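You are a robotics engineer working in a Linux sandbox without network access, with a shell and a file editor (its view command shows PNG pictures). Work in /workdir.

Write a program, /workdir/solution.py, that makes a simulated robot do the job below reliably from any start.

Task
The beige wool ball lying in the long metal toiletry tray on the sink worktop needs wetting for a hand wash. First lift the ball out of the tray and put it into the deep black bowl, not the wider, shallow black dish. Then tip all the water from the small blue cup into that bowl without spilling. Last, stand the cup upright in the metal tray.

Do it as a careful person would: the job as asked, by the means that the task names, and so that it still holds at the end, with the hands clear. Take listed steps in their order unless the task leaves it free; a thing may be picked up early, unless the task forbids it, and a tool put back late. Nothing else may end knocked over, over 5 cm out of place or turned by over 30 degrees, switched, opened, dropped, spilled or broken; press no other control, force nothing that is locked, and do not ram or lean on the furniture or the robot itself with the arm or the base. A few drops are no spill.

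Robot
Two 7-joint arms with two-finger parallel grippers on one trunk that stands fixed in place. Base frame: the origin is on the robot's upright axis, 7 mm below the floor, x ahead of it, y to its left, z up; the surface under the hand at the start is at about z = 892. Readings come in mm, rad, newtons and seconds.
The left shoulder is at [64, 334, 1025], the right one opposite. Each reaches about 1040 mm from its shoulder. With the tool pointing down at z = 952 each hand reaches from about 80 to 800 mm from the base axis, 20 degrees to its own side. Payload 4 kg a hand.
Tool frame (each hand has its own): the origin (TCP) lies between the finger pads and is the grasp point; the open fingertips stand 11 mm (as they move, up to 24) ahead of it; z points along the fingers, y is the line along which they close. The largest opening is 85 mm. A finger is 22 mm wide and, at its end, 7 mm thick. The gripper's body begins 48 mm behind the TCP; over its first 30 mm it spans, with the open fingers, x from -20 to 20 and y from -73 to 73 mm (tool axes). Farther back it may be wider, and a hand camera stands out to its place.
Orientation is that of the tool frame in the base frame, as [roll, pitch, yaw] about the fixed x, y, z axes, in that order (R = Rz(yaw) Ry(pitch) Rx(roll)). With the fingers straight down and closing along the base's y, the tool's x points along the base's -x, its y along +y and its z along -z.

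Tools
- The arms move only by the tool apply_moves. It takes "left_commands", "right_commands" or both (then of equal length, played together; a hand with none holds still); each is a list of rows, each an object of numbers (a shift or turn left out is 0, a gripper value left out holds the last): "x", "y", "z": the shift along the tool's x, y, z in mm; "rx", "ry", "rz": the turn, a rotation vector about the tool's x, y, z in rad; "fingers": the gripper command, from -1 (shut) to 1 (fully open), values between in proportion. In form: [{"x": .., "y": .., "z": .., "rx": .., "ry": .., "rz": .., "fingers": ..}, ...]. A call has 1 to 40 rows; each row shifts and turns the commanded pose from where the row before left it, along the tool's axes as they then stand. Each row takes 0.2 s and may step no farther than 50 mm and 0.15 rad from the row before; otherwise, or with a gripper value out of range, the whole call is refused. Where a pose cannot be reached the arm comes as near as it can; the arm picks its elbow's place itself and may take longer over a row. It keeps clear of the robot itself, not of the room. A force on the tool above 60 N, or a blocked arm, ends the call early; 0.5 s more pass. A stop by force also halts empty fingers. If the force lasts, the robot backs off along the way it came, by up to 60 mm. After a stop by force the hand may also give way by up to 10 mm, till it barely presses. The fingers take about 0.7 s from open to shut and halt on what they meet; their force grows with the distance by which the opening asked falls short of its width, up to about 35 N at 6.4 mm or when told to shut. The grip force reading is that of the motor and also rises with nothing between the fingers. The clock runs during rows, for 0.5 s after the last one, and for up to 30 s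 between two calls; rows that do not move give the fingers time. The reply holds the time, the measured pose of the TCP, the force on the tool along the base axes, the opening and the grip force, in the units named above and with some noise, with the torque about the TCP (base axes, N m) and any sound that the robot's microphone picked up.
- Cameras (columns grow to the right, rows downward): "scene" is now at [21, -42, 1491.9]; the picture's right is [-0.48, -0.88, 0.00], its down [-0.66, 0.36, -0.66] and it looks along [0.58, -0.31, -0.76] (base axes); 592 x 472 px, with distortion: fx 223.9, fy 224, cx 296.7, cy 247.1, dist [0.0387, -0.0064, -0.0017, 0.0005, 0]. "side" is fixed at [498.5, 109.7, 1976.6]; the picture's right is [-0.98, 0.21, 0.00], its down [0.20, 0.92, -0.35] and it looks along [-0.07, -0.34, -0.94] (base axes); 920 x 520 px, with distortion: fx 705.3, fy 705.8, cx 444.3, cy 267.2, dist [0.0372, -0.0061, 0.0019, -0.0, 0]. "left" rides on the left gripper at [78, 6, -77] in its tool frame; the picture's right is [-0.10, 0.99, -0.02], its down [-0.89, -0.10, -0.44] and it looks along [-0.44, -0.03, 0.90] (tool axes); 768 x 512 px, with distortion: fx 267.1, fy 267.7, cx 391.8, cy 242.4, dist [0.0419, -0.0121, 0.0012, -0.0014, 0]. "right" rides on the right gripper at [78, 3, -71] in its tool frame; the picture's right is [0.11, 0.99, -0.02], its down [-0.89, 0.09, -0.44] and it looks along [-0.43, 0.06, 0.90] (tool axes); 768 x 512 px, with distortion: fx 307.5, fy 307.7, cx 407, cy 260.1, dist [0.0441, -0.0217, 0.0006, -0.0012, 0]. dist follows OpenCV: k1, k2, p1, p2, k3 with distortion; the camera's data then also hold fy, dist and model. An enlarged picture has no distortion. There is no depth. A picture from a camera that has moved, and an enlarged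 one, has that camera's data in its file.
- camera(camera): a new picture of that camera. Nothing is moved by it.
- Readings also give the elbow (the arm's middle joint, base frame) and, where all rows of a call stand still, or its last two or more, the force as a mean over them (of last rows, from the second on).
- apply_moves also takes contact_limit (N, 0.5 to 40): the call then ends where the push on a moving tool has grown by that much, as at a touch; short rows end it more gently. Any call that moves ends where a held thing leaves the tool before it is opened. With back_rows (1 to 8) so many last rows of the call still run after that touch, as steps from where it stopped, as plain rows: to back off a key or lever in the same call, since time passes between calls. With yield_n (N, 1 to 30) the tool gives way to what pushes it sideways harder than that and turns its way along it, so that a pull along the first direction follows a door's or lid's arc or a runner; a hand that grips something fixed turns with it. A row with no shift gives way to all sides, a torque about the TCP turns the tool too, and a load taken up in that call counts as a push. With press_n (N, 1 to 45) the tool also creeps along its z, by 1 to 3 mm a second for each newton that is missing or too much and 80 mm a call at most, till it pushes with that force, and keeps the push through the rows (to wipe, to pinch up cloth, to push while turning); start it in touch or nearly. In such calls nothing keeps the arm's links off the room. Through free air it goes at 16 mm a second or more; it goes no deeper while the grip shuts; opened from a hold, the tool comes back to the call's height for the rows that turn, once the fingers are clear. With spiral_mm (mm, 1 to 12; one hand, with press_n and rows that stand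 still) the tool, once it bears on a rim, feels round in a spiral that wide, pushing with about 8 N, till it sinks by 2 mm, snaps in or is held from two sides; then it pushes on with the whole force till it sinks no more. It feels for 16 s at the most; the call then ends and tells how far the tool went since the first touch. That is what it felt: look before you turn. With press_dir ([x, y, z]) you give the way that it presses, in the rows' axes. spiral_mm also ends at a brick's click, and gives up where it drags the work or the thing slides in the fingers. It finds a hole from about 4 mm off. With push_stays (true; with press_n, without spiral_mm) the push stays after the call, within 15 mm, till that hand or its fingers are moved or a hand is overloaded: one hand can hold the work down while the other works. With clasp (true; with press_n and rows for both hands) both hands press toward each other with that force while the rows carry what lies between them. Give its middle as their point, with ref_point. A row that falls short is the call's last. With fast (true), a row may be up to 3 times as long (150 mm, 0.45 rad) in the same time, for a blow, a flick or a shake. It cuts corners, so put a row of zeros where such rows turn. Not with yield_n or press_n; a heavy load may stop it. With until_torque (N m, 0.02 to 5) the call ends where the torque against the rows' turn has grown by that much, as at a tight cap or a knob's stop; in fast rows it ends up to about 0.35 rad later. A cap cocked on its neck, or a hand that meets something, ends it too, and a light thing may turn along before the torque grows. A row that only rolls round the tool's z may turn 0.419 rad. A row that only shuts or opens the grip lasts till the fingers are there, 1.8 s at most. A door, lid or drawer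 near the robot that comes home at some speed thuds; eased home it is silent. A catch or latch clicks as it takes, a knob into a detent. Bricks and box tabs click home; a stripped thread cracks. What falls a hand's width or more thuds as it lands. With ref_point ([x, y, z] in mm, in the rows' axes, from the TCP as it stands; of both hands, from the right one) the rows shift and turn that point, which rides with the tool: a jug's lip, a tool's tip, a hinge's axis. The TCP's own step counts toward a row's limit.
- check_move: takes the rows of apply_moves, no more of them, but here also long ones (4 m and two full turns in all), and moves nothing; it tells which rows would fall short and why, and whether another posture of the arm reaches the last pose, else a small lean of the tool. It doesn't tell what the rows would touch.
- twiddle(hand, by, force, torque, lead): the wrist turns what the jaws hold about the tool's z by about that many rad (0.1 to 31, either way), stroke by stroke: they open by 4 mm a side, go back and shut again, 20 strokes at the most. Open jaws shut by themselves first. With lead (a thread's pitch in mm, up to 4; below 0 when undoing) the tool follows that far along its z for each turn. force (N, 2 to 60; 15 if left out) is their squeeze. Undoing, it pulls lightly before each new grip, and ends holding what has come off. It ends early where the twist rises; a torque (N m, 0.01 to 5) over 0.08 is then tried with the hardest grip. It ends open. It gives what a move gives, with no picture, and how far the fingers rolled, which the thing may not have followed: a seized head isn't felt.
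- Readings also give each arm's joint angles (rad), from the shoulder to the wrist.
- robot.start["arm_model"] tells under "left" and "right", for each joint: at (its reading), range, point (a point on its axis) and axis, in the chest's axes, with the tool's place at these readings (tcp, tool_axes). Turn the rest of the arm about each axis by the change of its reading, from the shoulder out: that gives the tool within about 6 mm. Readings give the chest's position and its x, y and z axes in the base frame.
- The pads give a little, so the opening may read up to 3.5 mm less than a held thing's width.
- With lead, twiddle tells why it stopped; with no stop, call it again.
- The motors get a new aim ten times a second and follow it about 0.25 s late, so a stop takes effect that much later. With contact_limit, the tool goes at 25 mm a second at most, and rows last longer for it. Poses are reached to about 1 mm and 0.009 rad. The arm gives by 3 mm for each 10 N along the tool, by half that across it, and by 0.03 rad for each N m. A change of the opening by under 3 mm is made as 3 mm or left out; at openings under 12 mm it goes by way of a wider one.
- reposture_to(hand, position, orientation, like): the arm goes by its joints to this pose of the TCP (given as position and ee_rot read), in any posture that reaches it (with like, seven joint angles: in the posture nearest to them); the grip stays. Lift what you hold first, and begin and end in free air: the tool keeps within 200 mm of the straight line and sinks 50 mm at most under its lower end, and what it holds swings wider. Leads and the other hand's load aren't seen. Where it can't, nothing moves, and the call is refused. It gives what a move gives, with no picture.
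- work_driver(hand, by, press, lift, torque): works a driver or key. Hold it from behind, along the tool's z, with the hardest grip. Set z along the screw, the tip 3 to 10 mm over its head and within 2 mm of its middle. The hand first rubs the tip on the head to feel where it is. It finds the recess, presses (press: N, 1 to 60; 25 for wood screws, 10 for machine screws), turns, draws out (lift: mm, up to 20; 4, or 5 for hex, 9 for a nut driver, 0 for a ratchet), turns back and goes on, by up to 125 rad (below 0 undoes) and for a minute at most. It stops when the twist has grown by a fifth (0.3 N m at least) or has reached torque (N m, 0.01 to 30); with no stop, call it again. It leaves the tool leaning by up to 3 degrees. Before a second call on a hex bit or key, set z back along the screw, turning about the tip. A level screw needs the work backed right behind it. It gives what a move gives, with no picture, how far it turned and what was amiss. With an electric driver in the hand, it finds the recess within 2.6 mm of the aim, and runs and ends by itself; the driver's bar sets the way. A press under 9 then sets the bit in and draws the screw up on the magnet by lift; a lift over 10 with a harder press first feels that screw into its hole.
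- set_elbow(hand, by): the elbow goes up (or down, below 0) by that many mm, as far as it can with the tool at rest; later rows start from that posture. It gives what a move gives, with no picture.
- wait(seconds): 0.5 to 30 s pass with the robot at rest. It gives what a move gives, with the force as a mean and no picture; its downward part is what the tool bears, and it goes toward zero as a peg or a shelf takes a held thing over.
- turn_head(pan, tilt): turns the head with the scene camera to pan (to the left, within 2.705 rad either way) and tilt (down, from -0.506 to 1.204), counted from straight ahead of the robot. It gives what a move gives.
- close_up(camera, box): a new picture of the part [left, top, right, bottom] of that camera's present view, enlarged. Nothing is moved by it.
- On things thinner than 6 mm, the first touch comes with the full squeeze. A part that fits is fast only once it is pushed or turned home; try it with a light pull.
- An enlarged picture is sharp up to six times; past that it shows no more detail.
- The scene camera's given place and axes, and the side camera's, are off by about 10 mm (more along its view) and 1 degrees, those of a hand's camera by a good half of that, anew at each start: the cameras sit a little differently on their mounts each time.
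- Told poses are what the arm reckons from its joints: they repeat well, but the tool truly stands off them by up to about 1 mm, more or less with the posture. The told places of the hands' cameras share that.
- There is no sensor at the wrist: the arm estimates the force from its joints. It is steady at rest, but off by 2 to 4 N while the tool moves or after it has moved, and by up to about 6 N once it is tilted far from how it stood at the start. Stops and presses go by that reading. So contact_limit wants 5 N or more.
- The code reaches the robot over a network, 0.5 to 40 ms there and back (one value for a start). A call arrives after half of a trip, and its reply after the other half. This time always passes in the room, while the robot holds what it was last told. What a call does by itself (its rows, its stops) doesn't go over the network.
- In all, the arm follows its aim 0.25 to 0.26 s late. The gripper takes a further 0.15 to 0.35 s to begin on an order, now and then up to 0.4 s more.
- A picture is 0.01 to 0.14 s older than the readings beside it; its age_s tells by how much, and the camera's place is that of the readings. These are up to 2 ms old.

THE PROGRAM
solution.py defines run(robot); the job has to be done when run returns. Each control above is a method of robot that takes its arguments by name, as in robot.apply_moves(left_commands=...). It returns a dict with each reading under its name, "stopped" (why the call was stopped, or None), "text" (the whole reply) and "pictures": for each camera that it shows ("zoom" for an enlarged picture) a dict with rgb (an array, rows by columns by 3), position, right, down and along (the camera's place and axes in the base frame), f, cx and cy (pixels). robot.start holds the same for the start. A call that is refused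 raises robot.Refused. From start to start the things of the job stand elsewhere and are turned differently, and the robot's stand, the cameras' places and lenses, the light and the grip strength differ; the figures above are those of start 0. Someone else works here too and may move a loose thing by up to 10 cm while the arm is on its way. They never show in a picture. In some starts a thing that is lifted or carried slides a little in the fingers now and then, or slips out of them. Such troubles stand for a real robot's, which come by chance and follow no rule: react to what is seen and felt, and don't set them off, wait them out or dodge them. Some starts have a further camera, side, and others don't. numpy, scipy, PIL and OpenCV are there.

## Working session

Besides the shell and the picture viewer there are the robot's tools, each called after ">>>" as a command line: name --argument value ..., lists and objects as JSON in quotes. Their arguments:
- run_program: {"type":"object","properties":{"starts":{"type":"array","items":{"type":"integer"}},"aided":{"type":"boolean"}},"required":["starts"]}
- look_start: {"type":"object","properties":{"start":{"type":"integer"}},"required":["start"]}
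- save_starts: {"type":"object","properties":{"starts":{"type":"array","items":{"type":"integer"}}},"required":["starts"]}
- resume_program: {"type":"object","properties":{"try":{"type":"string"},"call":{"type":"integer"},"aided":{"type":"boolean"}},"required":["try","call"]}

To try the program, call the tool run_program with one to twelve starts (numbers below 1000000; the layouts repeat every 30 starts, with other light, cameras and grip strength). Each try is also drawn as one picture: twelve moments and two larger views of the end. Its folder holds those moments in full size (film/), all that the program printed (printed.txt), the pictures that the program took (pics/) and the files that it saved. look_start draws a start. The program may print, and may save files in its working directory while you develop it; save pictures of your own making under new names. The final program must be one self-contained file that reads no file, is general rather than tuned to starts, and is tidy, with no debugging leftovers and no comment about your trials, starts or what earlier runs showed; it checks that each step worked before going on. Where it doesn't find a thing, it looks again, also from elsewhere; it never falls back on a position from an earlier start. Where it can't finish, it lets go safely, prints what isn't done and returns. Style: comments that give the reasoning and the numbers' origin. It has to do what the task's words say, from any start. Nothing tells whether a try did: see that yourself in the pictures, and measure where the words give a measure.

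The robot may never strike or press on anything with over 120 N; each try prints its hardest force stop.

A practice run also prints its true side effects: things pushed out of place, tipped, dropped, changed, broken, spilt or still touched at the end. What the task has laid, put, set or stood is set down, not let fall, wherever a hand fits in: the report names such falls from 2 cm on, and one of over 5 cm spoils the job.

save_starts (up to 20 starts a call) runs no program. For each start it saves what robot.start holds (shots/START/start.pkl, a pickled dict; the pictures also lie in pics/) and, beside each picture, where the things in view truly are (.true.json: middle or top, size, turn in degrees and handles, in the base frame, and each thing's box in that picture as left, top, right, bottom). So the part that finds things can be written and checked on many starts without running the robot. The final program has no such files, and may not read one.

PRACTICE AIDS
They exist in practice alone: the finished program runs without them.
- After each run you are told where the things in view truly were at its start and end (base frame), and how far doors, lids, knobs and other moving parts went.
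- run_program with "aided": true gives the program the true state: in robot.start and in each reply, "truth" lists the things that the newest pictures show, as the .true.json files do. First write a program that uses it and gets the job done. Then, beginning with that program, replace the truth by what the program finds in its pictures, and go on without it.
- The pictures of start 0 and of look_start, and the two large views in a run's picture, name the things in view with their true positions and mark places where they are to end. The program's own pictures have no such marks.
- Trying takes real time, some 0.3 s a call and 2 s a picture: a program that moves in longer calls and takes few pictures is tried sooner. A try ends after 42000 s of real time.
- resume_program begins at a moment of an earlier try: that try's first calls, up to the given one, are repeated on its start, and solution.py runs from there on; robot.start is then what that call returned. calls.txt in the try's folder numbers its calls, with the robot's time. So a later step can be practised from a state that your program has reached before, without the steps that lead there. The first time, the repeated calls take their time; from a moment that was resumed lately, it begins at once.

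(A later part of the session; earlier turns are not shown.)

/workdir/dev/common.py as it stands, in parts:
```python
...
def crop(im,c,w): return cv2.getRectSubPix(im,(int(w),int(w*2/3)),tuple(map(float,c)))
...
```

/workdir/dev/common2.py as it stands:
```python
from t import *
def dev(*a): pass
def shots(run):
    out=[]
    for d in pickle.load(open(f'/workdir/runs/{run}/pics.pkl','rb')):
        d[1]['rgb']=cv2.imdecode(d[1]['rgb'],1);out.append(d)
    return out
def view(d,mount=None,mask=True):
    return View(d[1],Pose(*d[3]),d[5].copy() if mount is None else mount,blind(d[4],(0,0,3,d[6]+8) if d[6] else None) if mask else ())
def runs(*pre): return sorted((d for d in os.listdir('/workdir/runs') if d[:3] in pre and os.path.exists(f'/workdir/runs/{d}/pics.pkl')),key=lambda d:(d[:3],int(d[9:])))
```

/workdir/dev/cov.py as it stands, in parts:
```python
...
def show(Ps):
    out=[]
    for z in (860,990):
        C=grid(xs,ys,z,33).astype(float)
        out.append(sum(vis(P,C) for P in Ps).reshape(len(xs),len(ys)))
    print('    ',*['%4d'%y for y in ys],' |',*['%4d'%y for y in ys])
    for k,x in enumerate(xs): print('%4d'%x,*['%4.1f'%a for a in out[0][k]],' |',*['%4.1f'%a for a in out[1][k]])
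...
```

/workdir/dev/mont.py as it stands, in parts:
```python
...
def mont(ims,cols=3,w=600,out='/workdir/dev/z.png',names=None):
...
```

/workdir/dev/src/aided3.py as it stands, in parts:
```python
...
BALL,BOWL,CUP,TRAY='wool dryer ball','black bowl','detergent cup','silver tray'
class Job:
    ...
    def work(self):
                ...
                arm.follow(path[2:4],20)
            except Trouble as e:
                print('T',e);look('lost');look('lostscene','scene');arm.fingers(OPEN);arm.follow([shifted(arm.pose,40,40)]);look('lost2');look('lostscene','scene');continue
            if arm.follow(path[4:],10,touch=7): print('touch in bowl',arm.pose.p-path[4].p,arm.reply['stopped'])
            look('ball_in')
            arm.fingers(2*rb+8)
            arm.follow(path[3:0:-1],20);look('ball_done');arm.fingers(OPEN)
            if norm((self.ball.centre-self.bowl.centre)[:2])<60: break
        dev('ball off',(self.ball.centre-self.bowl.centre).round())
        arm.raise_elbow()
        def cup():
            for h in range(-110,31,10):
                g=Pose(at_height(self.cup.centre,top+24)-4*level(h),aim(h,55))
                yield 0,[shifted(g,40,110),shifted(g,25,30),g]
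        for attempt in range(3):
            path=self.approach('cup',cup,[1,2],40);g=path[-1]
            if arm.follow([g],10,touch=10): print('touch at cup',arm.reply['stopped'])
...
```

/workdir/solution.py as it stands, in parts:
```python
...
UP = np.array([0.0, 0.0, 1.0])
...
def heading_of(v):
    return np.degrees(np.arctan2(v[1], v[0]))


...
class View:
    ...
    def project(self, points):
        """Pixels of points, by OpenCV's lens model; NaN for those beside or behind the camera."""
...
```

View /workdir/dev/z.png

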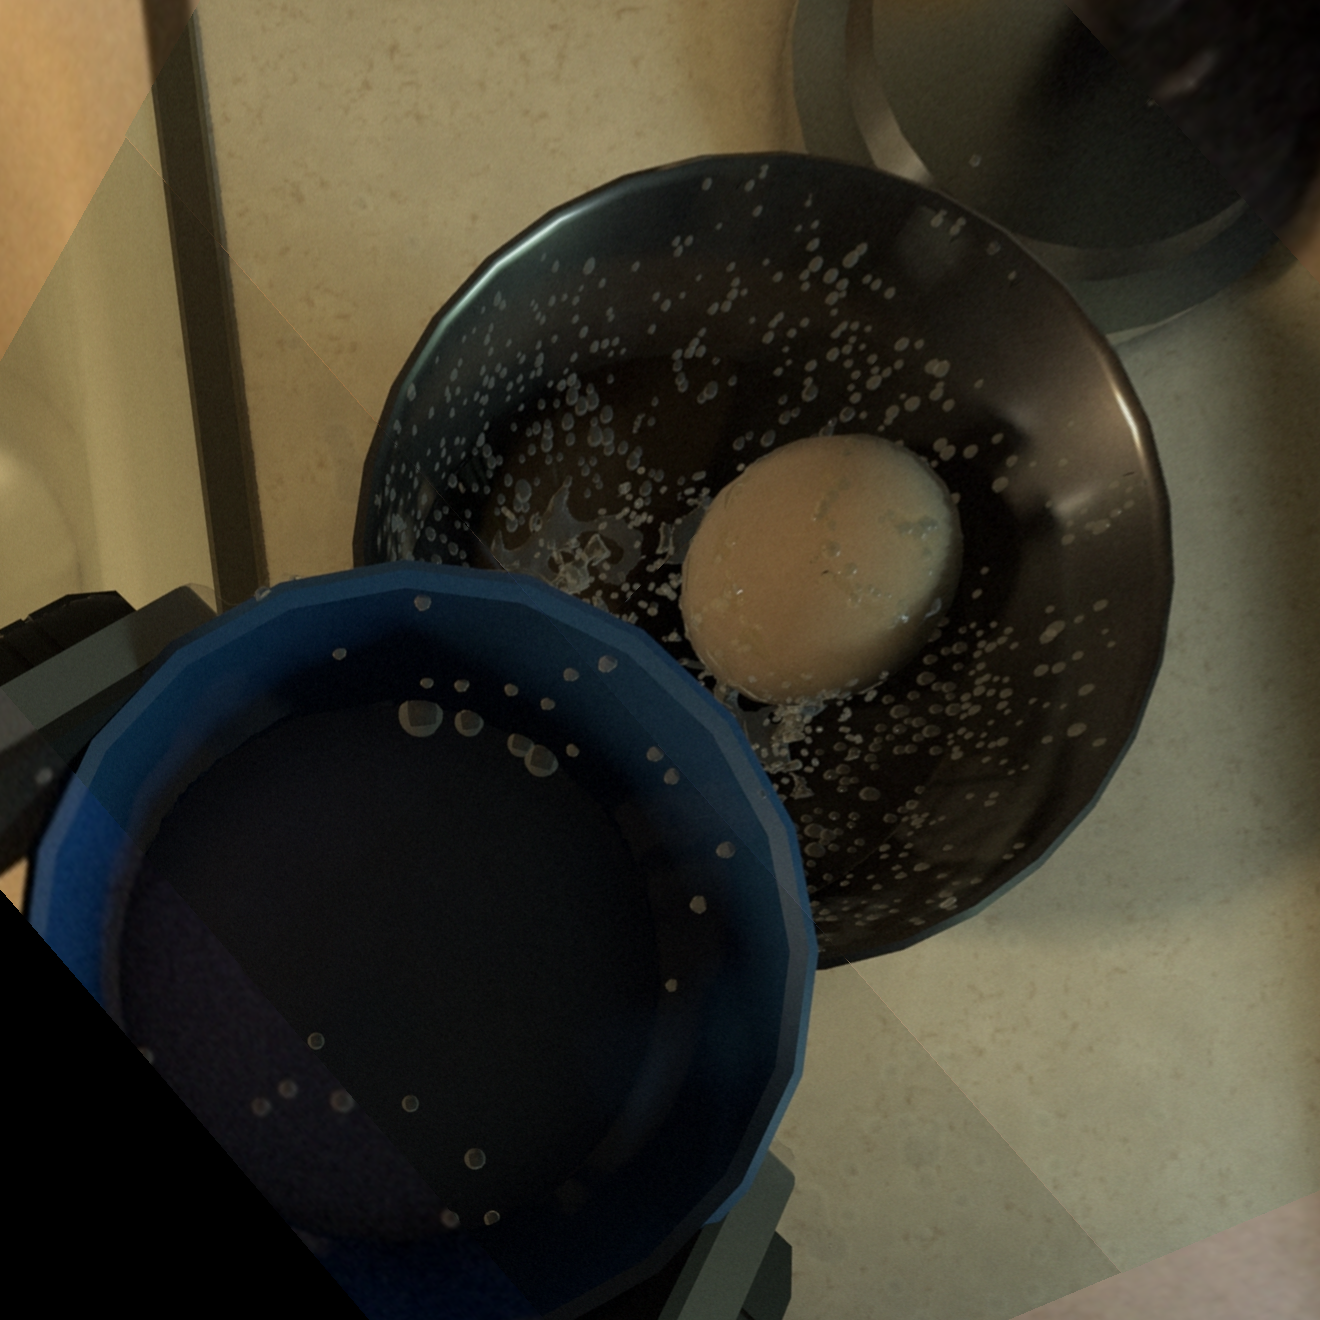

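```bash
cd /workdir/dev; cat > c21.py <<'E'
from common2 import *
ims=[];names=[]
for run in runs(*sys.argv[1:]):
    D=shots(run);k=[k for k,d in enumerate(D) if d[0]=='pour.check_hold']
    if not k: continue
    d=D[k[0]];T=d[2];c=view(d).project(np.array(T[BOWL]['centre'])+30*UP);ims.append(crop(show(d[1]['rgb']),c,300));names.append(run)
    P=D[k[0]-1][2]
    print(run,'R %.0f'%(np.mean(T[BOWL]['size'][:2])/2),'ball off',np.subtract(P[BALL]['centre'],P[BOWL]['centre']),'tilt',P[BALL]['tilt'],'->',np.subtract(T[BALL]['centre'],P[BALL]['centre']),T[BALL]['yaw']-P[BALL]['yaw'],'bowl',np.subtract(T[BOWL]['centre'],P[BOWL]['centre']),T[BOWL]['yaw']-P[BOWL]['yaw'],T[BOWL]['tilt'],'h %.0f'%heading_of(d[3][1][:,2]))
mont(ims,6,330,names=names)
E
python3 c21.py 026 027 036 040; sed -n 1,14p src/aided3.py | head -3; ls ../runs | cut -c1-3 | uniq -c | tr '\n' ' '; for r in 010 011 012 015 016 017 018 019 032 033; do for d in ../runs/${r}_*; do echo $d $(grep -h "^H=\|^PHI\|^TILT\|STAGES=" $d/solution.py); done; done | head -40
```

```text
026_start2 R 96 ball off [ 12. -17.  -4.] tilt 0 -> [0. 0. 0.] 0.0 bowl [0. 0. 0.] 0.0 0 h -15
026_start8 R 98 ball off [ 14. -23.  -4.] tilt 0 -> [-4. -9.  0.] -4.0 bowl [0. 0. 0.] 0.0 0 h -15
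026_start13 R 90 ball off [ -1. -25.  -3.] tilt 0 -> [-1.  0.  0.] 0.0 bowl [0. 0. 0.] 0.0 0 h -30
026_start15 R 88 ball off [ -4. -11.  -3.] tilt 30 -> [0. 0. 0.] 0.0 bowl [0. 0. 0.] 0.0 0 h -60
026_start19 R 88 ball off [ -7. -25.  -3.] tilt 0 -> [ 0.  0. -1.] 0.0 bowl [0. 0. 0.] 0.0 0 h -30
026_start33 R 96 ball off [ -7. -28.  -3.] tilt 30 -> [0. 0. 0.] 0.0 bowl [0. 0. 0.] 0.0 0 h -90
026_start36 R 98 ball off [-6. -7. -3.] tilt 30 -> [0. 0. 0.] 0.0 bowl [0. 0. 0.] 0.0 0 h -75
026_start42 R 97 ball off [-10. -11.  -4.] tilt 30 -> [0. 0. 0.] 0.0 bowl [0. 0. 0.] 0.0 0 h -75
027_start4 R 89 ball off [ 11. -23.  -3.] tilt 30 -> [0. 0. 0.] 0.0 bowl [0. 0. 0.] 0.0 0 h -45
027_start5 R 91 ball off [-16. -17.  -4.] tilt 30 -> [0. 0. 0.] 0.0 bowl [0. 0. 0.] 0.0 0 h -45
027_start7 R 88 ball off [  0. -26.  -3.] tilt 0 -> [-6. -7.  0.] 4.0 bowl [ 0. -1.  0.] 0.0 0 h -30
027_start9 R 101 ball off [ 19. -29.  -3.] tilt 30 -> [0. 0. 0.] 0.0 bowl [0. 0. 0.] 0.0 0 h -15
027_start11 R 89 ball off [ -8. -26.  -3.] tilt 0 -> [-4. -4.  0.] -2.0 bowl [0. 0. 0.] 0.0 0 h -45
027_start14 R 90 ball off [-10. -26.  -3.] tilt 0 -> [0. 0. 0.] 0.0 bowl [0. 0. 0.] 0.0 0 h -44
027_start16 R 98 ball off [  5. -24.  -4.] tilt 0 -> [0. 0. 0.] 0.0 bowl [0. 0. 0.] 0.0 0 h -30
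027_start17 R 91 ball off [ -1. -25.  -4.] tilt 0 -> [-1. -4.  0.] -1.0 bowl [0. 0. 0.] 0.0 0 h -30
027_start30 R 90 ball off [-23. -13.  -3.] tilt 30 -> [0. 0. 0.] 0.0 bowl [0. 0. 0.] 0.0 0 h -60
027_start32 R 96 ball off [ 12. -21.  -4.] tilt 0 -> [-1. -5.  0.] -2.0 bowl [0. 0. 0.] 0.0 0 h -15
036_start42 R 97 ball off [ -9. -33.  -4.] tilt 30 -> [29.  2.  1.] -1.0 bowl [0. 0. 0.] 0.0 0 h -75
036_start60 R 90 ball off [ -6. -25.  -4.] tilt 0 -> [0. 0. 0.] -1.0 bowl [0. 0. 0.] 0.0 0 h -45
036_start68 R 98 ball off [ 16. -21.  -4.] tilt 0 -> [0. 0. 1.] -1.0 bowl [0. 0. 0.] 0.0 0 h -15
036_start70 R 86 ball off [-26. -13.  -3.] tilt 30 -> [ 8. -9.  0.] -2.0 bowl [0. 0. 0.] 0.0 0 h -75
036_start74 R 90 ball off [ -6. -27.  -3.] tilt 0 -> [0. 0. 0.] 0.0 bowl [0. 0. 0.] 0.0 0 h -45
040_start0 R 90 ball off [ -7. -25.  -4.] tilt 0 -> [-1. -2.  0.] 0.0 bowl [0. 0. 0.] 0.0 0 h -45
040_start3 R 96 ball off [-35. -10.  -3.] tilt 30 -> [0. 0. 0.] 0.0 bowl [0. 0. 0.] 0.0 0 h -75
040_start4 R 89 ball off [ -7. -25.  -4.] tilt 0 -> [-2. -3.  0.] -1.0 bowl [0. 0. 0.] 0.0 0 h -45
040_start6 R 98 ball off [  5. -27.  -3.] tilt 30 -> [0. 0. 0.] 0.0 bowl [0. 0. 0.] 0.0 0 h -75
040_start8 R 98 ball off [ 15. -36.  -3.] tilt 19 -> [-4.  4. -1.] -5.0 bowl [ 0. -2.  0.] 0.0 0 h -15
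040_start36 R 98 ball off [  8. -25.  -3.] tilt 30 -> [0. 0. 0.] 0.0 bowl [0. 0. 0.] 0.0 0 h -75
040_start303 R 96 ball off [ 16. -21.  -3.] tilt 30 -> [0. 0. 0.] 0.0 bowl [0. 0. 0.] 0.0 0 h -75
040_start313 R 90 ball off [ 10. -33.  -2.] tilt 18 -> [ 8. 10. -1.] -2.0 bowl [0. 0. 0.] 0.0 0 h -30
import pickle
np.set_printoptions(precision=2,suppress=True,linewidth=200)
Round=namedtuple('Round','centre radius')
      1 002       2 003       1 004       1 005       1 006       1 007       1 008       1 009       1 010       1 011       1 012       4 013      12 014       1 015       1 016       1 017       1 018      12 020      12 022       2 023      12 024       6 025       8 026      10 027       5 029       4 030       8 031       1 032       1 033       6 034       4 035       5 036      10 037       1 038       1 039       8 040       1 041 ../runs/010_start0
../runs/011_start0
../runs/012_start0
../runs/015_start8 H=-30;PHI=25;TILT=55;AMAX=120;WALL=35;STAGES=[(1,11,12),(11,99,25)]
../runs/016_start8 H=-30;PHI=25;TILT=55;AMAX=120;WALL=35;STAGES=[(1,11,12),(11,99,25)] STAGES=[(1,4,12),(4,13,3),(13,99,12)]
../runs/017_start8 H=-30;PHI=25;TILT=55;AMAX=120;WALL=35;STAGES=[(1,11,12),(11,99,25)]
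../runs/018_start8 H=-30;PHI=25;TILT=55;AMAX=120;WALL=35;STAGES=[(1,11,12),(11,99,25)] STAGES=[(1,4,12),(4,13,3),(13,99,12)]
../runs/019_*
../runs/032_start72
../runs/033_start72grep: ../runs/019_*/solution.py: No such file or directory
```

View /workdir/dev/z.png

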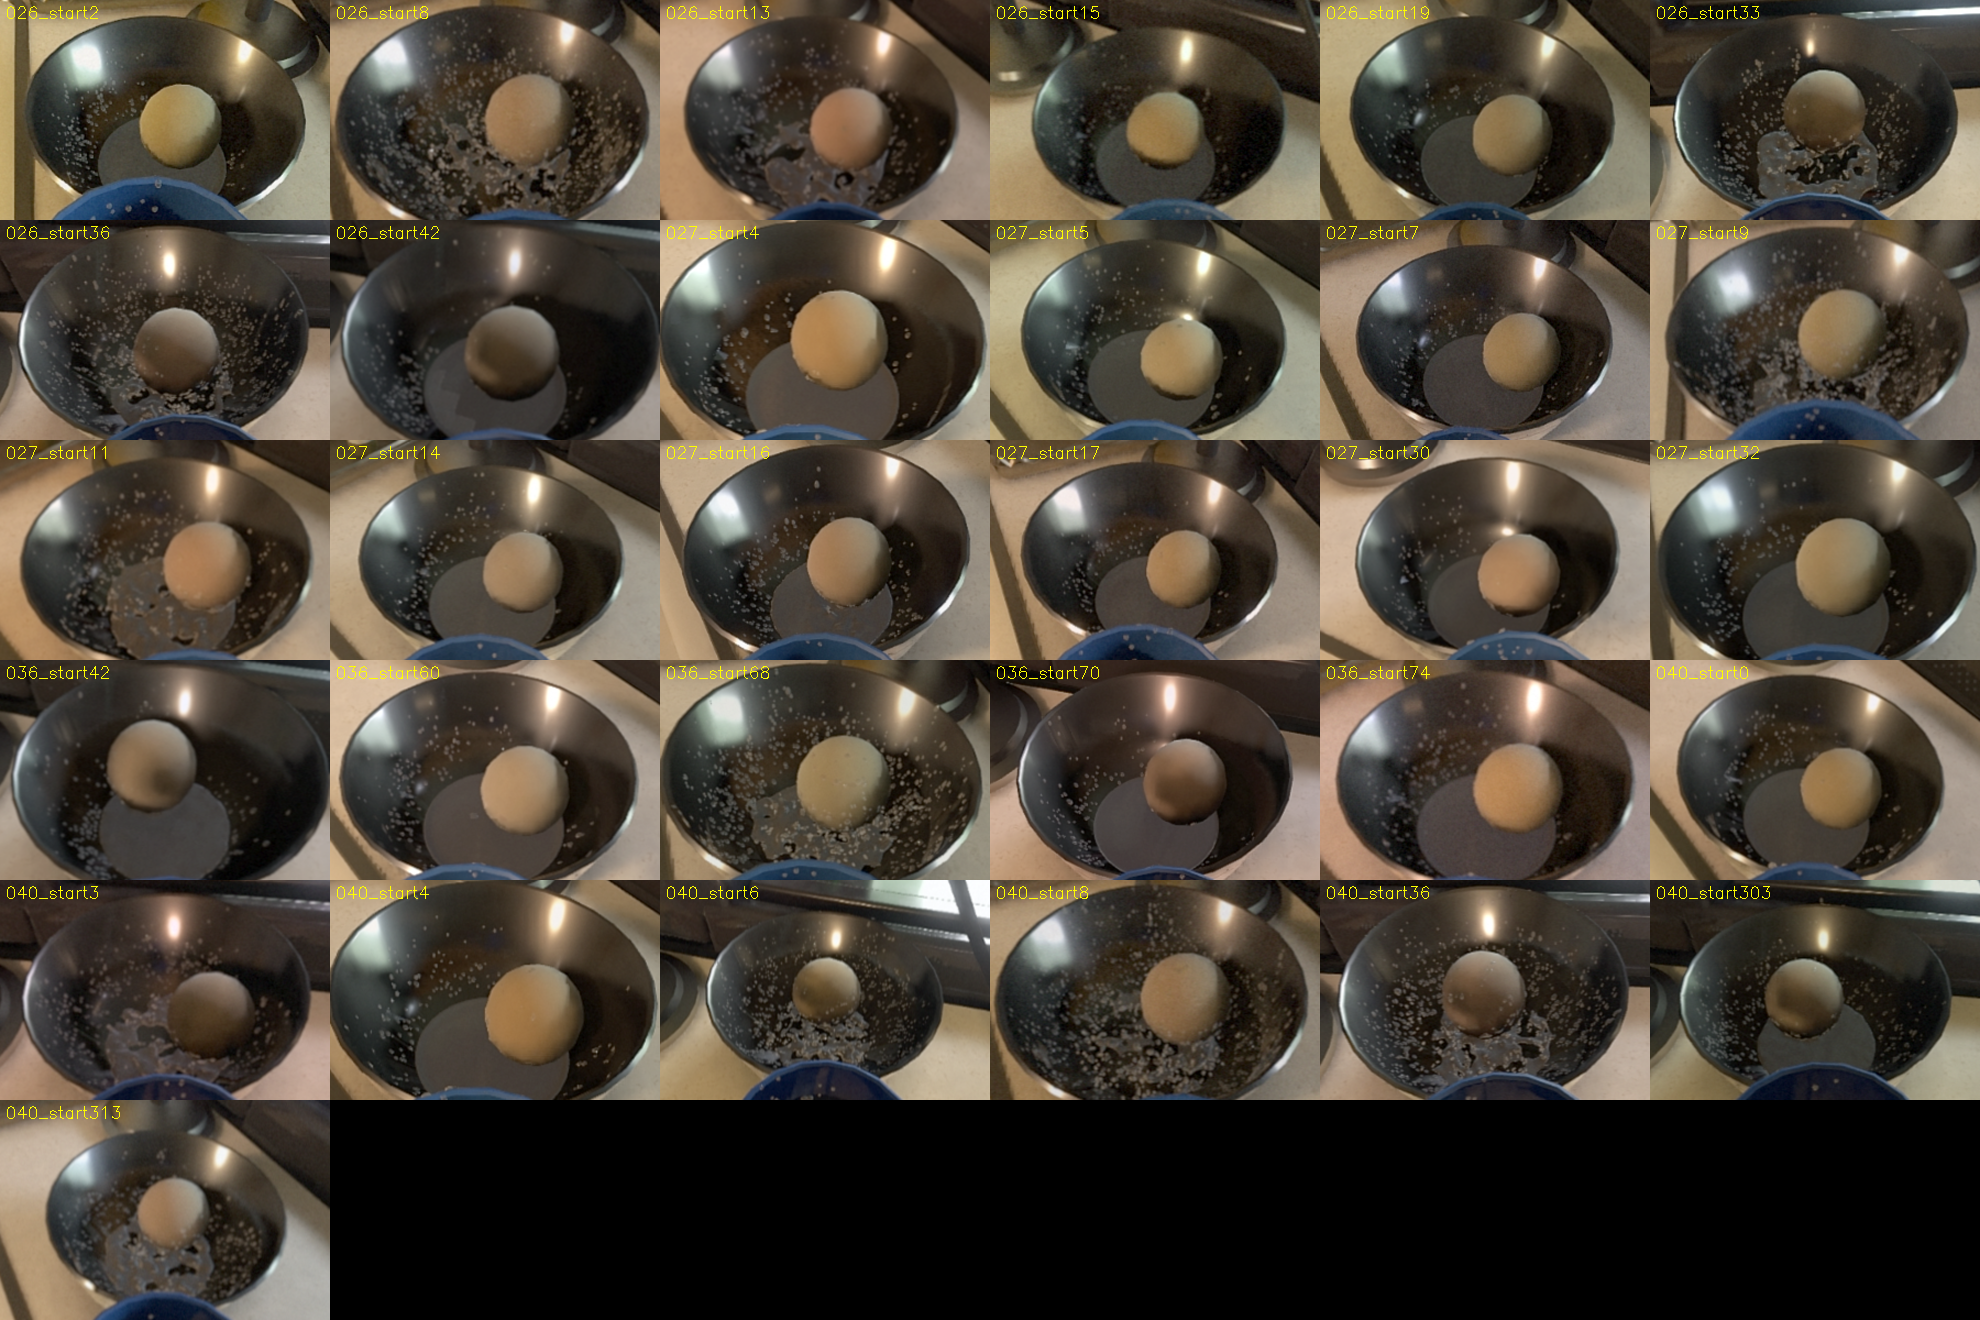

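```bash
cd /workdir/dev; ls; wc -l src/*.py; cat build.sh; ls /workdir/runs | tail -15
```

```text
adj_test.py
ball_test.py
bias_test.py
bowl_test.py
build.sh
c1.py
c10.py
c11.py
c12.py
c13.py
c2.py
c20.py
c21.py
c9.py
calib_test.py
common.py
common2.py
cord_test.py
cordlog.py
cords.pkl
cov.py
cov2.py
cov3.py
d1.py
d2.py
d3.py
d4.py
drops.py
e1.py
ed.py
fake.py
fake2.py
fake3.py
fake4.py
final_v1.py
find_test.py
finger_test.py
fk.sh
h1.py
hand_test.py
kin.py
m_right0.png
m_right1.png
m_scene0.png
m_scene1.png
m_side0.png
m_side1.png
mont.py
o1.txt
o2.txt
old
pt.sh
ref.pkl
ref2.pkl
ref3.pkl
ref_test.py
scene_test.py
sp.py
src
surv.pkl
t.py
tr1.py
tr10.py
tr11.py
tr12.py
tr2.py
tr3.py
tr4.py
tr5.py
tr6.py
tr7.py
tr8.py
tr9.py
track_test.py
tray_test.py
var.py
w.py
z.png
z1.png
   271 src/a_motion.py
   118 src/aided1.py
   159 src/aided2.py
   153 src/aided3.py
   116 src/b_sight.py
   189 src/c_things.py
   119 src/d_scene.py
   403 src/e_job.py
    23 src/griptest.py
    14 src/moved_test.py
   251 src/old_motion.py
    45 src/pourtest.py
    28 src/pourtest2.py
     5 src/ready_only.py
    12 src/survey3.py
     3 src/survey_only.py
    35 src/z_dev.py
  1944 total
cd /workdir/dev/src
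if [ "$1" = final ]; then cat a_motion.py b_sight.py c_things.py d_scene.py e_job.py | grep -v '#DEV' > /workdir/solution.py
else cat a_motion.py b_sight.py c_things.py d_scene.py e_job.py z_dev.py $@ > /workdir/solution.py; fi
python3 -m py_compile /workdir/solution.py; rm -rf /workdir/__pycache__
037_start314
037_start315
037_start318
037_start319
038_start303
039_start303
040_start0
040_start3
040_start303
040_start313
040_start36
040_start4
040_start6
040_start8
041_start8
```

```bash
cd /workdir/dev; cat src/e_job.py
```

```text
# ---------------------------------------------------------------- the ways
# A way is a list of poses with a cost of its own. It begins at a stop from which the camera sees
# the thing that it leads to. Arm.choose takes the one that best keeps off the obstacles.

def head_distance(points):
    return norm(points - (0, -20, 1500)) - 70  # round the scene camera


def obstacles(scene, *things):
    """What the arm must keep off, these small things included, and the room wanted round each."""
    tray = scene.tray

    def toiletries(points):
        """The tray's right half, and the hair dryer's stand up to 190 mm in front of it."""
        return norm(np.maximum(0, (points - tray.foot) @ tray.axes - (-10, 190)))

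    def wall(points):
        return (points - tray.foot) @ tray.axes[:, 1] + tray.WIDTH * tray.size / 2 + 15

    def trunk(points):
        return off_line(points, [(-60, 0, 700), (-60, 0, 1450)]) - 40

    def cord(points):
        """It may hang right over the bowl. It gives to a brush, but must not get round a part."""
        return off_line(points, scene.cord) + 18  # a little less than the radius of such a part

    return ([(scene.bowl.distance, 8), (toiletries, 25), (wall, 15), (cord, 48), (trunk, 60),
             (head_distance, 40)]
            + [(lambda points, it=thing: norm(points - it.centre) - it.size, 25)
               for thing in things])


def route(start, stop):
    """To a stop: up first, then across on the side of the sink, where nothing stands."""
    middle, (_, y, z) = between(start, stop, 0.5), np.maximum(start.p, stop.p)
    return [Pose(at_height(start.p, z), start.R), Pose(np.array([middle.p[0], y, z]), middle.R)]


def ways_to_ball(scene):
    """From the front, since the wall and the hair dryer leave no room straight above the tray."""
    for heading, tilt in itertools.product(range(-90, 21, 10), range(30, 66, 5)):
        grasp = Pose(scene.ball.centre + 2 * UP, aim(heading, tilt))
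        yield ((tilt - 40) / 30) ** 2, [shifted(grasp, 70, 70), shifted(grasp, 50, 15), grasp]


def ways_into_bowl(scene):
    """Steeply, to fit in, and to the edge of the flat floor, which leaves room for the cup."""
    bowl, radius = scene.bowl, scene.ball.size
    for heading, tilt, side, roll in itertools.product(
            range(-120, -14, 15), (22, 30, 36), (-60, -30, 0, 30), (0, 20, 40)):
        # A roll takes the camera toward the wall, where the cord hangs higher.
        ahead, rolled = level(heading), turn(-np.radians(roll) * UP)
        R = aim(heading, tilt) @ rolled
        # The fingers advance as they shut, so the ball's middle lies 7 mm ahead of the TCP.
        spot = bowl.foot + 0.33 * bowl.size * level(heading + side)
        down = Pose(spot + (FLOOR + radius + 2) * UP - 7 * R[:, 2], R)
        # The hand comes in flatter than it ends, so that it ducks under the cord.
        stop = Pose(bowl.mouth + (radius + 30) * UP - bowl.size * ahead, aim(heading, 35))
        entry = Pose(bowl.mouth + 20 * (UP - level(heading - roll)), aim(heading, 42) @ rolled)
        # The cup is tipped toward the wall, so the ball is least in its way at the front right.
        cost = ((heading + side + 135) / 70) ** 2 + roll / 100
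        yield cost, [stop, entry, shifted(down, 20, 5), down]


def ways_to_cup(scene):
    """Across the cup just under its rim, with the fingertips 9 mm above the worktop."""
    for heading in range(-110, 1, 10):
        grasp = Pose(scene.cup.foot + 24 * UP - 4 * level(heading), aim(heading, CUP_TILT))
        yield 0, [shifted(grasp, 40, 110), shifted(grasp, 25, 30), grasp]


def ways_to_pour(scene, hold):
    """Over the rim, down into the bowl and round; `hold` is the cup's foot in the tool frame."""
    bowl = scene.bowl
    for heading in range(-105, -14, 15):
        # From 60 mm before the rim the camera sees the bowl past the cup, which is 30 mm above it.
        ahead = level(heading)
        stop = Pose(bowl.mouth + 55 * UP - (bowl.size + 60) * ahead, aim(heading, CUP_TILT))
        for cost, poses in tippings(scene, hold, heading):
            over = at_height(poses[0].p, max(stop.p[2], poses[0].p[2] + 5)) - 25 * ahead
            yield cost, [stop, Pose(over, stop.R)] + poses


def tippings(scene, hold, heading):
    """For the better spots in the bowl: a cost, and poses that tip the cup there by 120 degrees.

    The cup turns about its own middle, while the hand keeps its heading, so that the wrist does
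    most of the work by rolling. At each angle the cup is as low as bowl and ball allow, since
    water splashes the more the farther it falls.
    """
    cup, bowl, ball = scene.cup, scene.bowl, scene.ball
    upright, toward = aim(heading, CUP_TILT), level(heading + 25)
    turns = turn(np.cross(UP, toward) * np.radians(np.arange(0, 121, 5))[:, None]) @ upright
    turns = turn(UP * np.radians(heading - heading_of(turns[:, :, 2].T))[:, None]) @ turns
    # Hand and cup as spheres with 6 mm to spare, in tool axes from the cup's middle.
    middle = hold + cup.height / 2 * UP @ upright
    lip = (cup.size * toward + cup.height / 2 * UP) @ upright
    hand = hand_spheres(2 * cup.size)
    rings = [(cup.size - 1) * circle(18) + side * (cup.height / 2 - 2) * UP for side in (-1, 1)]
    body = np.vstack([hand[:, :3] - middle, np.vstack(rings) @ upright])
    radii = np.r_[hand[:, 3], [2] * 36] + 6

    spots = np.vstack([at_height(bowl.foot, 0) + share * bowl.size * circle(12)
                       for share in (0.1, 0.2, 0.3, 0.4)])
    spheres = spots[:, None, None] + body @ turns.swapaxes(1, 2)  # by spot, angle and sphere
    out = norm((spheres - bowl.foot)[..., :2])
    inside_and_out = bowl.size * np.vstack([bowl.PROFILE, (1.6, 0.1)]).T
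    ground = scene.top + np.interp(np.clip(bowl.size, out - radii, out + radii), *inside_and_out)
    overlap = (radii + ball.size) ** 2 - norm((spheres - ball.centre)[..., :2]) ** 2
    on_ball = np.where(overlap > 0, ball.centre[2] + np.sqrt(np.abs(overlap)), 0)
    heights = (np.maximum(ground + radii, on_ball) - spheres[..., 2]).max(-1)
    middles = spots[:, None] + heights[..., None] * UP

    # The water runs out between 15 and 60 degrees. It should leave the lip low down, well inside
    # the rim and beside the ball, from which it would bounce.
    lips = middles + turns @ lip
    drop = lips[:, 4:12, 2].mean(1) - bowl.mouth[2]
    inside = (bowl.size - norm((lips[:, 3:] - bowl.foot)[..., :2])).min(1)
    beside = (norm((lips[:, 3:13] - ball.centre)[..., :2]) - ball.size).min(1)
    costs = drop / 10 + (np.maximum(0, 35 - inside) ** 2 + np.maximum(0, 15 - beside) ** 2) / 100
    for spot in np.argsort(costs)[:12]:
        INFO[tuple(middles[spot, 0] - turns[0] @ middle)] = np.round([drop[spot], inside[spot], beside[spot]])  #DEV
        yield costs[spot], [Pose(p - R @ middle, R) for p, R in zip(middles[spot], turns)]


def ways_into_tray(scene, hold):
    """To the middle of the free half, where the fingers fit between its end and the toiletries."""
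    tray = scene.tray
    spot = tray.foot + tray.size / 4 * tray.axes[:, 0] + FLOOR * UP
    for heading in range(-40, 21, 5):
        R = aim(heading, CUP_TILT)
        down = Pose(spot - R @ hold, R)
        # From 240 mm before the spot the camera sees the tray past the cup.
        stop = Pose(at_height(spot, scene.bowl.mouth[2] + 60) - 240 * level(heading), R)
        yield 0, [stop, shifted(down, 80, 70), shifted(down, up=35), down]


# ---------------------------------------------------------------- the job

# Places for the hand from which its camera overlooks the worktop, 200 mm or more above it and on
# the sink's side of the cord: x, y, z, heading and tilt.
LOOKOUTS = [Pose(np.array(place, float), aim(heading, tilt)) for *place, heading, tilt in (
    (330, -140, 1230, -30, 38),  # down at the worktop
    (340, -130, 1220, -50, 12), (410, -130, 1210, -63, 33),  # at its front, past the fingers
    (440, -150, 1220, -46, 72), (555, -35, 1190, -54, 72),  # across at the cord
    (525, 15, 1190, -45, 47),  # with the bright sink behind both fingers
    (600, -80, 1200, -10, 48))]  # toward the wall


class Job:
    """The steps, all done by the right hand. Each checks its result and can be begun again."""

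    def __init__(self, robot):
        self.robot, self.arm, self.scene = robot, Arm(robot, "right", robot.start), Scene()
        self.troubles = Trouble, robot.Refused
        self.attempt = 0  # at the present step
        # The thing in the hand, the pose at which it was taken, and its foot in the tool frame.
        self.load = self.home = self.hold = None
        self.looks_of_cup = []  # its bareness at each look while it was held

    def insist(self, step):
        """Tries a step till it has worked, six times at most; tells whether it did."""
        for self.attempt in range(6):
            try:
                step()
                return True
            except self.troubles as trouble:
                print(f"Trouble: {trouble}")
                self.let_go()
        return False

    # ------------------------------------------------------------ the steps

    def get_ready(self):
        """The left hand makes room. The right one starts by the cord: it draws back, then aside."""
        def shift(arm, place, roll, pace):
            ways = [(abs(angle) / 2, [Pose(np.array(place, float), arm.pose.R @ turn(angle * UP))])
                    for angle in np.linspace(-roll, roll, 5)]  # rolls keep the wrist off its end
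            arm.follow(arm.choose(ways, [(head_distance, 40)]), pace)

        x, y, z = self.arm.pose.p
        shift(Arm(self.robot, "left", self.arm.reply), (330, 400, 1220), 1.2, 40)
        if x > 420:
            # So far ahead the cord passes beside the hand, and a knuckle would hook it. Rising
            # sheds it from a finger; a step of the knuckle's width frees the wrist's right side.
            shift(self.arm, (x, y, 1210), 0.5, 20)
            y += 35
            shift(self.arm, (x, y, 1210), 0.5, 20)
        shift(self.arm, (min(x, 320), y, max(z, 1210)), 0.5, 20)
        shift(self.arm, (350, -130, 1220), 1.2, 40)
        self.arm.reposture(LOOKOUTS[0])

    def survey(self):
        self.scene.take_in(self.look_round())

    def move_ball(self):
        arm, scene, ball, bowl = self.arm, self.scene, self.scene.ball, self.scene.bowl
        self.find_again(ball, bowl)
        if bowl.holds(ball):
            return
        # Squeezed to half its width (some 20 N) the wool is firm; in a light grip it can bounce.
        self.pick_up(ball, lambda: ways_to_ball(scene), squeeze=ball.size)
        arm.follow([shifted(self.home, 70, 70)], 25)
        stop, entry, above, down = self.approach(bowl, lambda: ways_into_bowl(scene))
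        arm.follow([stop, entry], 20)
        self.mind_bowl()
        arm.follow([above], 20)
        arm.follow([down], 10, touch=7)
        self.look(); dev("   down", (arm.pose.p - down.p).round(1), "ball rel", ((TRUTH["wool dryer ball"]["centre"] - arm.pose.p) @ arm.pose.R).round(1), "over floor", TRUTH["wool dryer ball"]["centre"][2] - ball.centre[2])  #DEV
        if arm.pose.p[2] > down.p[2] + 15:
            raise Trouble("the ball didn't get down to the bowl's floor")
        self.release([above, entry, stop])
        view = self.look()
        scene.track(bowl, [view])
        scene.track(ball, [view])
        if not bowl.holds(ball):
            raise Trouble("the ball isn't in the bowl")

    def pour(self):
        arm, scene, cup, bowl = self.arm, self.scene, self.scene.cup, self.scene.bowl
        self.find_again(cup, bowl)
        self.pick_up(cup, lambda: ways_to_cup(scene), CUP_SQUEEZE)
        self.need_firm_hold()
        stop, over, *poses = self.approach(bowl, lambda: ways_to_pour(scene, self.hold), GENTLE, 0)
        dev("   drop inside beside", INFO[tuple(poses[0].p)])  #DEV
        self.need_firm_hold()
        arm.follow([stop, over], GENTLE)
        self.mind_bowl()
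        arm.follow(poses[:1], GENTLE)
        try:
            arm.follow(poses[1:], 45)  # in one brisk turn, so that nothing dribbles down the cup
            arm.rows([{}] * 3)  # for the last drops
        finally:  # the hand fits out of the bowl only the way it came, also after a stop
            reached = np.argmin([span(arm.pose, pose) for pose in poses])
            arm.follow([shifted(pose, up=15) for pose in poses[reached::-1]] + [over, stop], 48)
        self.check_hold()
        if self.looks_of_cup[-1] < min(self.looks_of_cup) + 0.35:
            raise Trouble("there is still water in the cup")

    def stand_cup(self):
        arm, scene, cup, tray = self.arm, self.scene, self.scene.cup, self.scene.tray
        if not self.load:
            self.find_again(cup, tray)
            if tray.holds(cup):
                return
            self.pick_up(cup, lambda: ways_to_cup(scene), CUP_SQUEEZE)
        arm.raise_elbow()
        _, near, above, down = self.approach(tray, lambda: ways_into_tray(scene, self.hold))
        arm.follow([near, above], 30)
        if not arm.follow([shifted(down, up=-15)], 5, touch=6):
            raise Trouble("the cup didn't meet the tray's floor")
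        self.check_hold()
        if cup.foot[2] > scene.top + FLOOR + 10:  # on the rim it would be 14 mm above the floor
            raise Trouble("the cup stopped above the tray's floor")
        self.release([shifted(arm.pose, 25, 30), near])
        scene.track(cup, [self.look()])  # its outline fits only if it stands upright
        if not tray.holds(cup):
            raise Trouble("the cup doesn't stand inside the tray")

    def step_back(self):
        self.arm.follow(route(self.arm.pose, LOOKOUTS[-1]) + LOOKOUTS[-1:])

    # ------------------------------------------------------------ looking

    def look(self, past_hand=True):
        picture = self.robot.camera(camera="right")["pictures"]["right"]
        blind = []
        if past_hand:
            blind = [sphere + (0, 0, 0, 5) for sphere in hand_spheres(self.arm.reading("width"))
                     if sphere[2] > -90]  # the rest is behind the camera
            blind += [(0, 0, 3, self.load.size + 8)] if self.load else []
        return View(picture, self.arm.pose, self.scene.mount, blind)

    def look_round(self):
        """Views from all lookouts; the next attempts take them from a little elsewhere."""
        views, shift = [], self.attempt % 3 * np.array([0, -12, 8])
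        self.arm.raise_elbow()
        for place, R in LOOKOUTS:
            self.arm.follow([Pose(place + shift, R)])
            views.append(self.look())
        return views

    def find_again(self, thing, goal):
        """After a trouble: looks for the thing from here, or next for both from the lookouts."""
        if self.attempt == 1:
            self.scene.track(thing, [self.look()])
        elif self.attempt > 1:
            views = self.look_round()
            self.scene.track(goal, views)
            self.scene.track(thing, views, reach=500)

    def approach(self, thing, ways, pace=40, loose=LOOSE):
        """Goes to the best way's stop and looks for the thing, anew if it has been moved.

        Gives the way on from there, fitted to what it saw, with room to open by `loose` mm.
        """
        arm, scene = self.arm, self.scene
        opening = 2 * self.load.size + loose if self.load else OPEN
        shunned = obstacles(scene, *([scene.cup] if thing is scene.ball else []))
        for _ in range(3):
            paths = [(cost, route(arm.pose, way[0]) + way) for cost, way in ways()]
            arm.follow(arm.choose(paths, shunned, opening)[:3], pace)
            if self.load:
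                self.check_hold()
            scene.track(thing, [self.look()])
            onward = [(cost, way) for cost, way in ways() if span(arm.pose, way[0]) < 20]
            if onward:
                return arm.choose(onward, shunned, opening)
        raise Trouble(f"the {thing.NAME} doesn't stay in its place")

    def mind_bowl(self):
        """A last look before the hand dips in; its load hides much of the rim, but not a move."""
        bowl = self.scene.bowl
        if norm(self.scene.seek(bowl, [self.look()]).foot - bowl.foot) > 15:
            raise Trouble("the bowl has moved")

    # ------------------------------------------------------------ holding

    def pick_up(self, thing, ways, squeeze):
        """Grips the thing `squeeze` mm narrower than it is, and lifts it off its ground."""
        arm, scene = self.arm, self.scene
        arm.raise_elbow()
        _, near, grasp = self.approach(thing, ways)
        arm.follow([near])
        before = thing.foot
        scene.track(thing, [self.look()])
        scene.adjust()
        shift = thing.foot - before
        if norm(shift) > 15:
            raise Trouble(f"the {thing.NAME} has moved")
        if arm.follow([Pose(pose.p + shift, pose.R) for pose in (near, grasp)], 10, touch=10):
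            raise Trouble(f"the hand touched something on its way to the {thing.NAME}")
        arm.fingers(2 * thing.size - squeeze)
        scene.displace(thing, thing.foot)
        if thing is scene.cup:  # how large it looks while it still stands is the gauge for a slide
            thing.numbers = Cup.fitted([self.look(past_hand=False)], thing.numbers, (5, 5, 0, 2),
                                       reaches=NEAR_REACHES).checked().numbers
        self.load, self.home = thing, arm.pose
        self.hold = (thing.foot - self.home.p) @ self.home.R
        arm.follow([shifted(self.home, up=25)], 10)
        self.check_hold()

    def check_hold(self):
        """Feels that the load is there, and sees how the cup sits and what is in it."""
        pose, cup = self.arm.pose, self.scene.cup
        if not self.arm.grips:
            raise Trouble(f"the {self.load.NAME} isn't in the hand")
        if self.load is cup:
            view, expected = self.look(past_hand=False), pose.p + pose.R @ self.hold
            cup.numbers = Cup.fitted([view], np.r_[expected, cup.size], (5, 5, 10, 0),
                                     reaches=NEAR_REACHES).checked(BONUS).numbers
            dev("  in hand", (cup.foot - expected).round(1), "bare %.2f" % cup.bareness(view))  #DEV
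            # Less is within the error. Taken for higher than it is, the cup would scrape the bowl.
            if norm(cup.foot - expected - 2 * UP) > 5:
                self.hold = (cup.foot - pose.p) @ pose.R
            self.looks_of_cup.append(cup.bareness(view))
            cup.numbers[:3] = pose.p + pose.R @ self.hold

    def need_firm_hold(self):
        """The pads overlap the cup's wall by 19 mm; a full cup wants more than half of that."""
        if (self.home.p + self.home.R @ self.hold)[2] < self.scene.top - 8:
            raise Trouble("the cup has slid down in the fingers")

    def release(self, way_out):
        """Opens fully only outside, so that the fingers touch nothing beside the load."""
        if self.load:
            self.scene.displace(self.load, self.arm.pose.p + self.arm.pose.R @ self.hold)
            self.arm.fingers(2 * self.load.size + LOOSE)
            self.load = None
        self.arm.follow(way_out, 20)
        self.arm.fingers(OPEN)

    def let_go(self):
        """After a trouble: sets what is still held down where it was taken, and backs off."""
        arm = self.arm
        if self.scene.cord is None:  # the hand has not come down yet
            return
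        clear = self.scene.bowl.mouth[2] + 65  # at this height a load passes over the bowl
        if self.load and arm.grips:
            with suppress(*self.troubles):
                if norm((arm.pose.p - self.home.p)[:2]) > 10:
                    over = Pose(at_height(self.home.p, clear), self.home.R)
                    arm.follow(route(arm.pose, over) + [over, shifted(self.home, up=30)], GENTLE)
            with suppress(*self.troubles):
                arm.follow([Pose(at_height(arm.pose.p, self.home.p[2] - 2), arm.pose.R)], 4, 6)
        with suppress(*self.troubles):
            self.release([shifted(arm.pose, 25, 30),
                          shifted(arm.pose, 40, max(30, clear - 20 - arm.pose.p[2]))])


def run(robot):
    job = Job(robot)
    steps = [(job.get_ready, "bring the hand over the worktop"),
             (job.survey, "find the things"),
             (job.move_ball, "put the ball into the bowl"),
             (job.pour, "tip the water into the bowl"),
             (job.stand_cup, "stand the cup in the tray"),
             (job.step_back, "take the hand away")]
    while steps and job.insist(steps[0][0]):
        steps.pop(0)
    print("Not done: " + ", ".join(name for _, name in steps) if steps else "The job is done.")
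```

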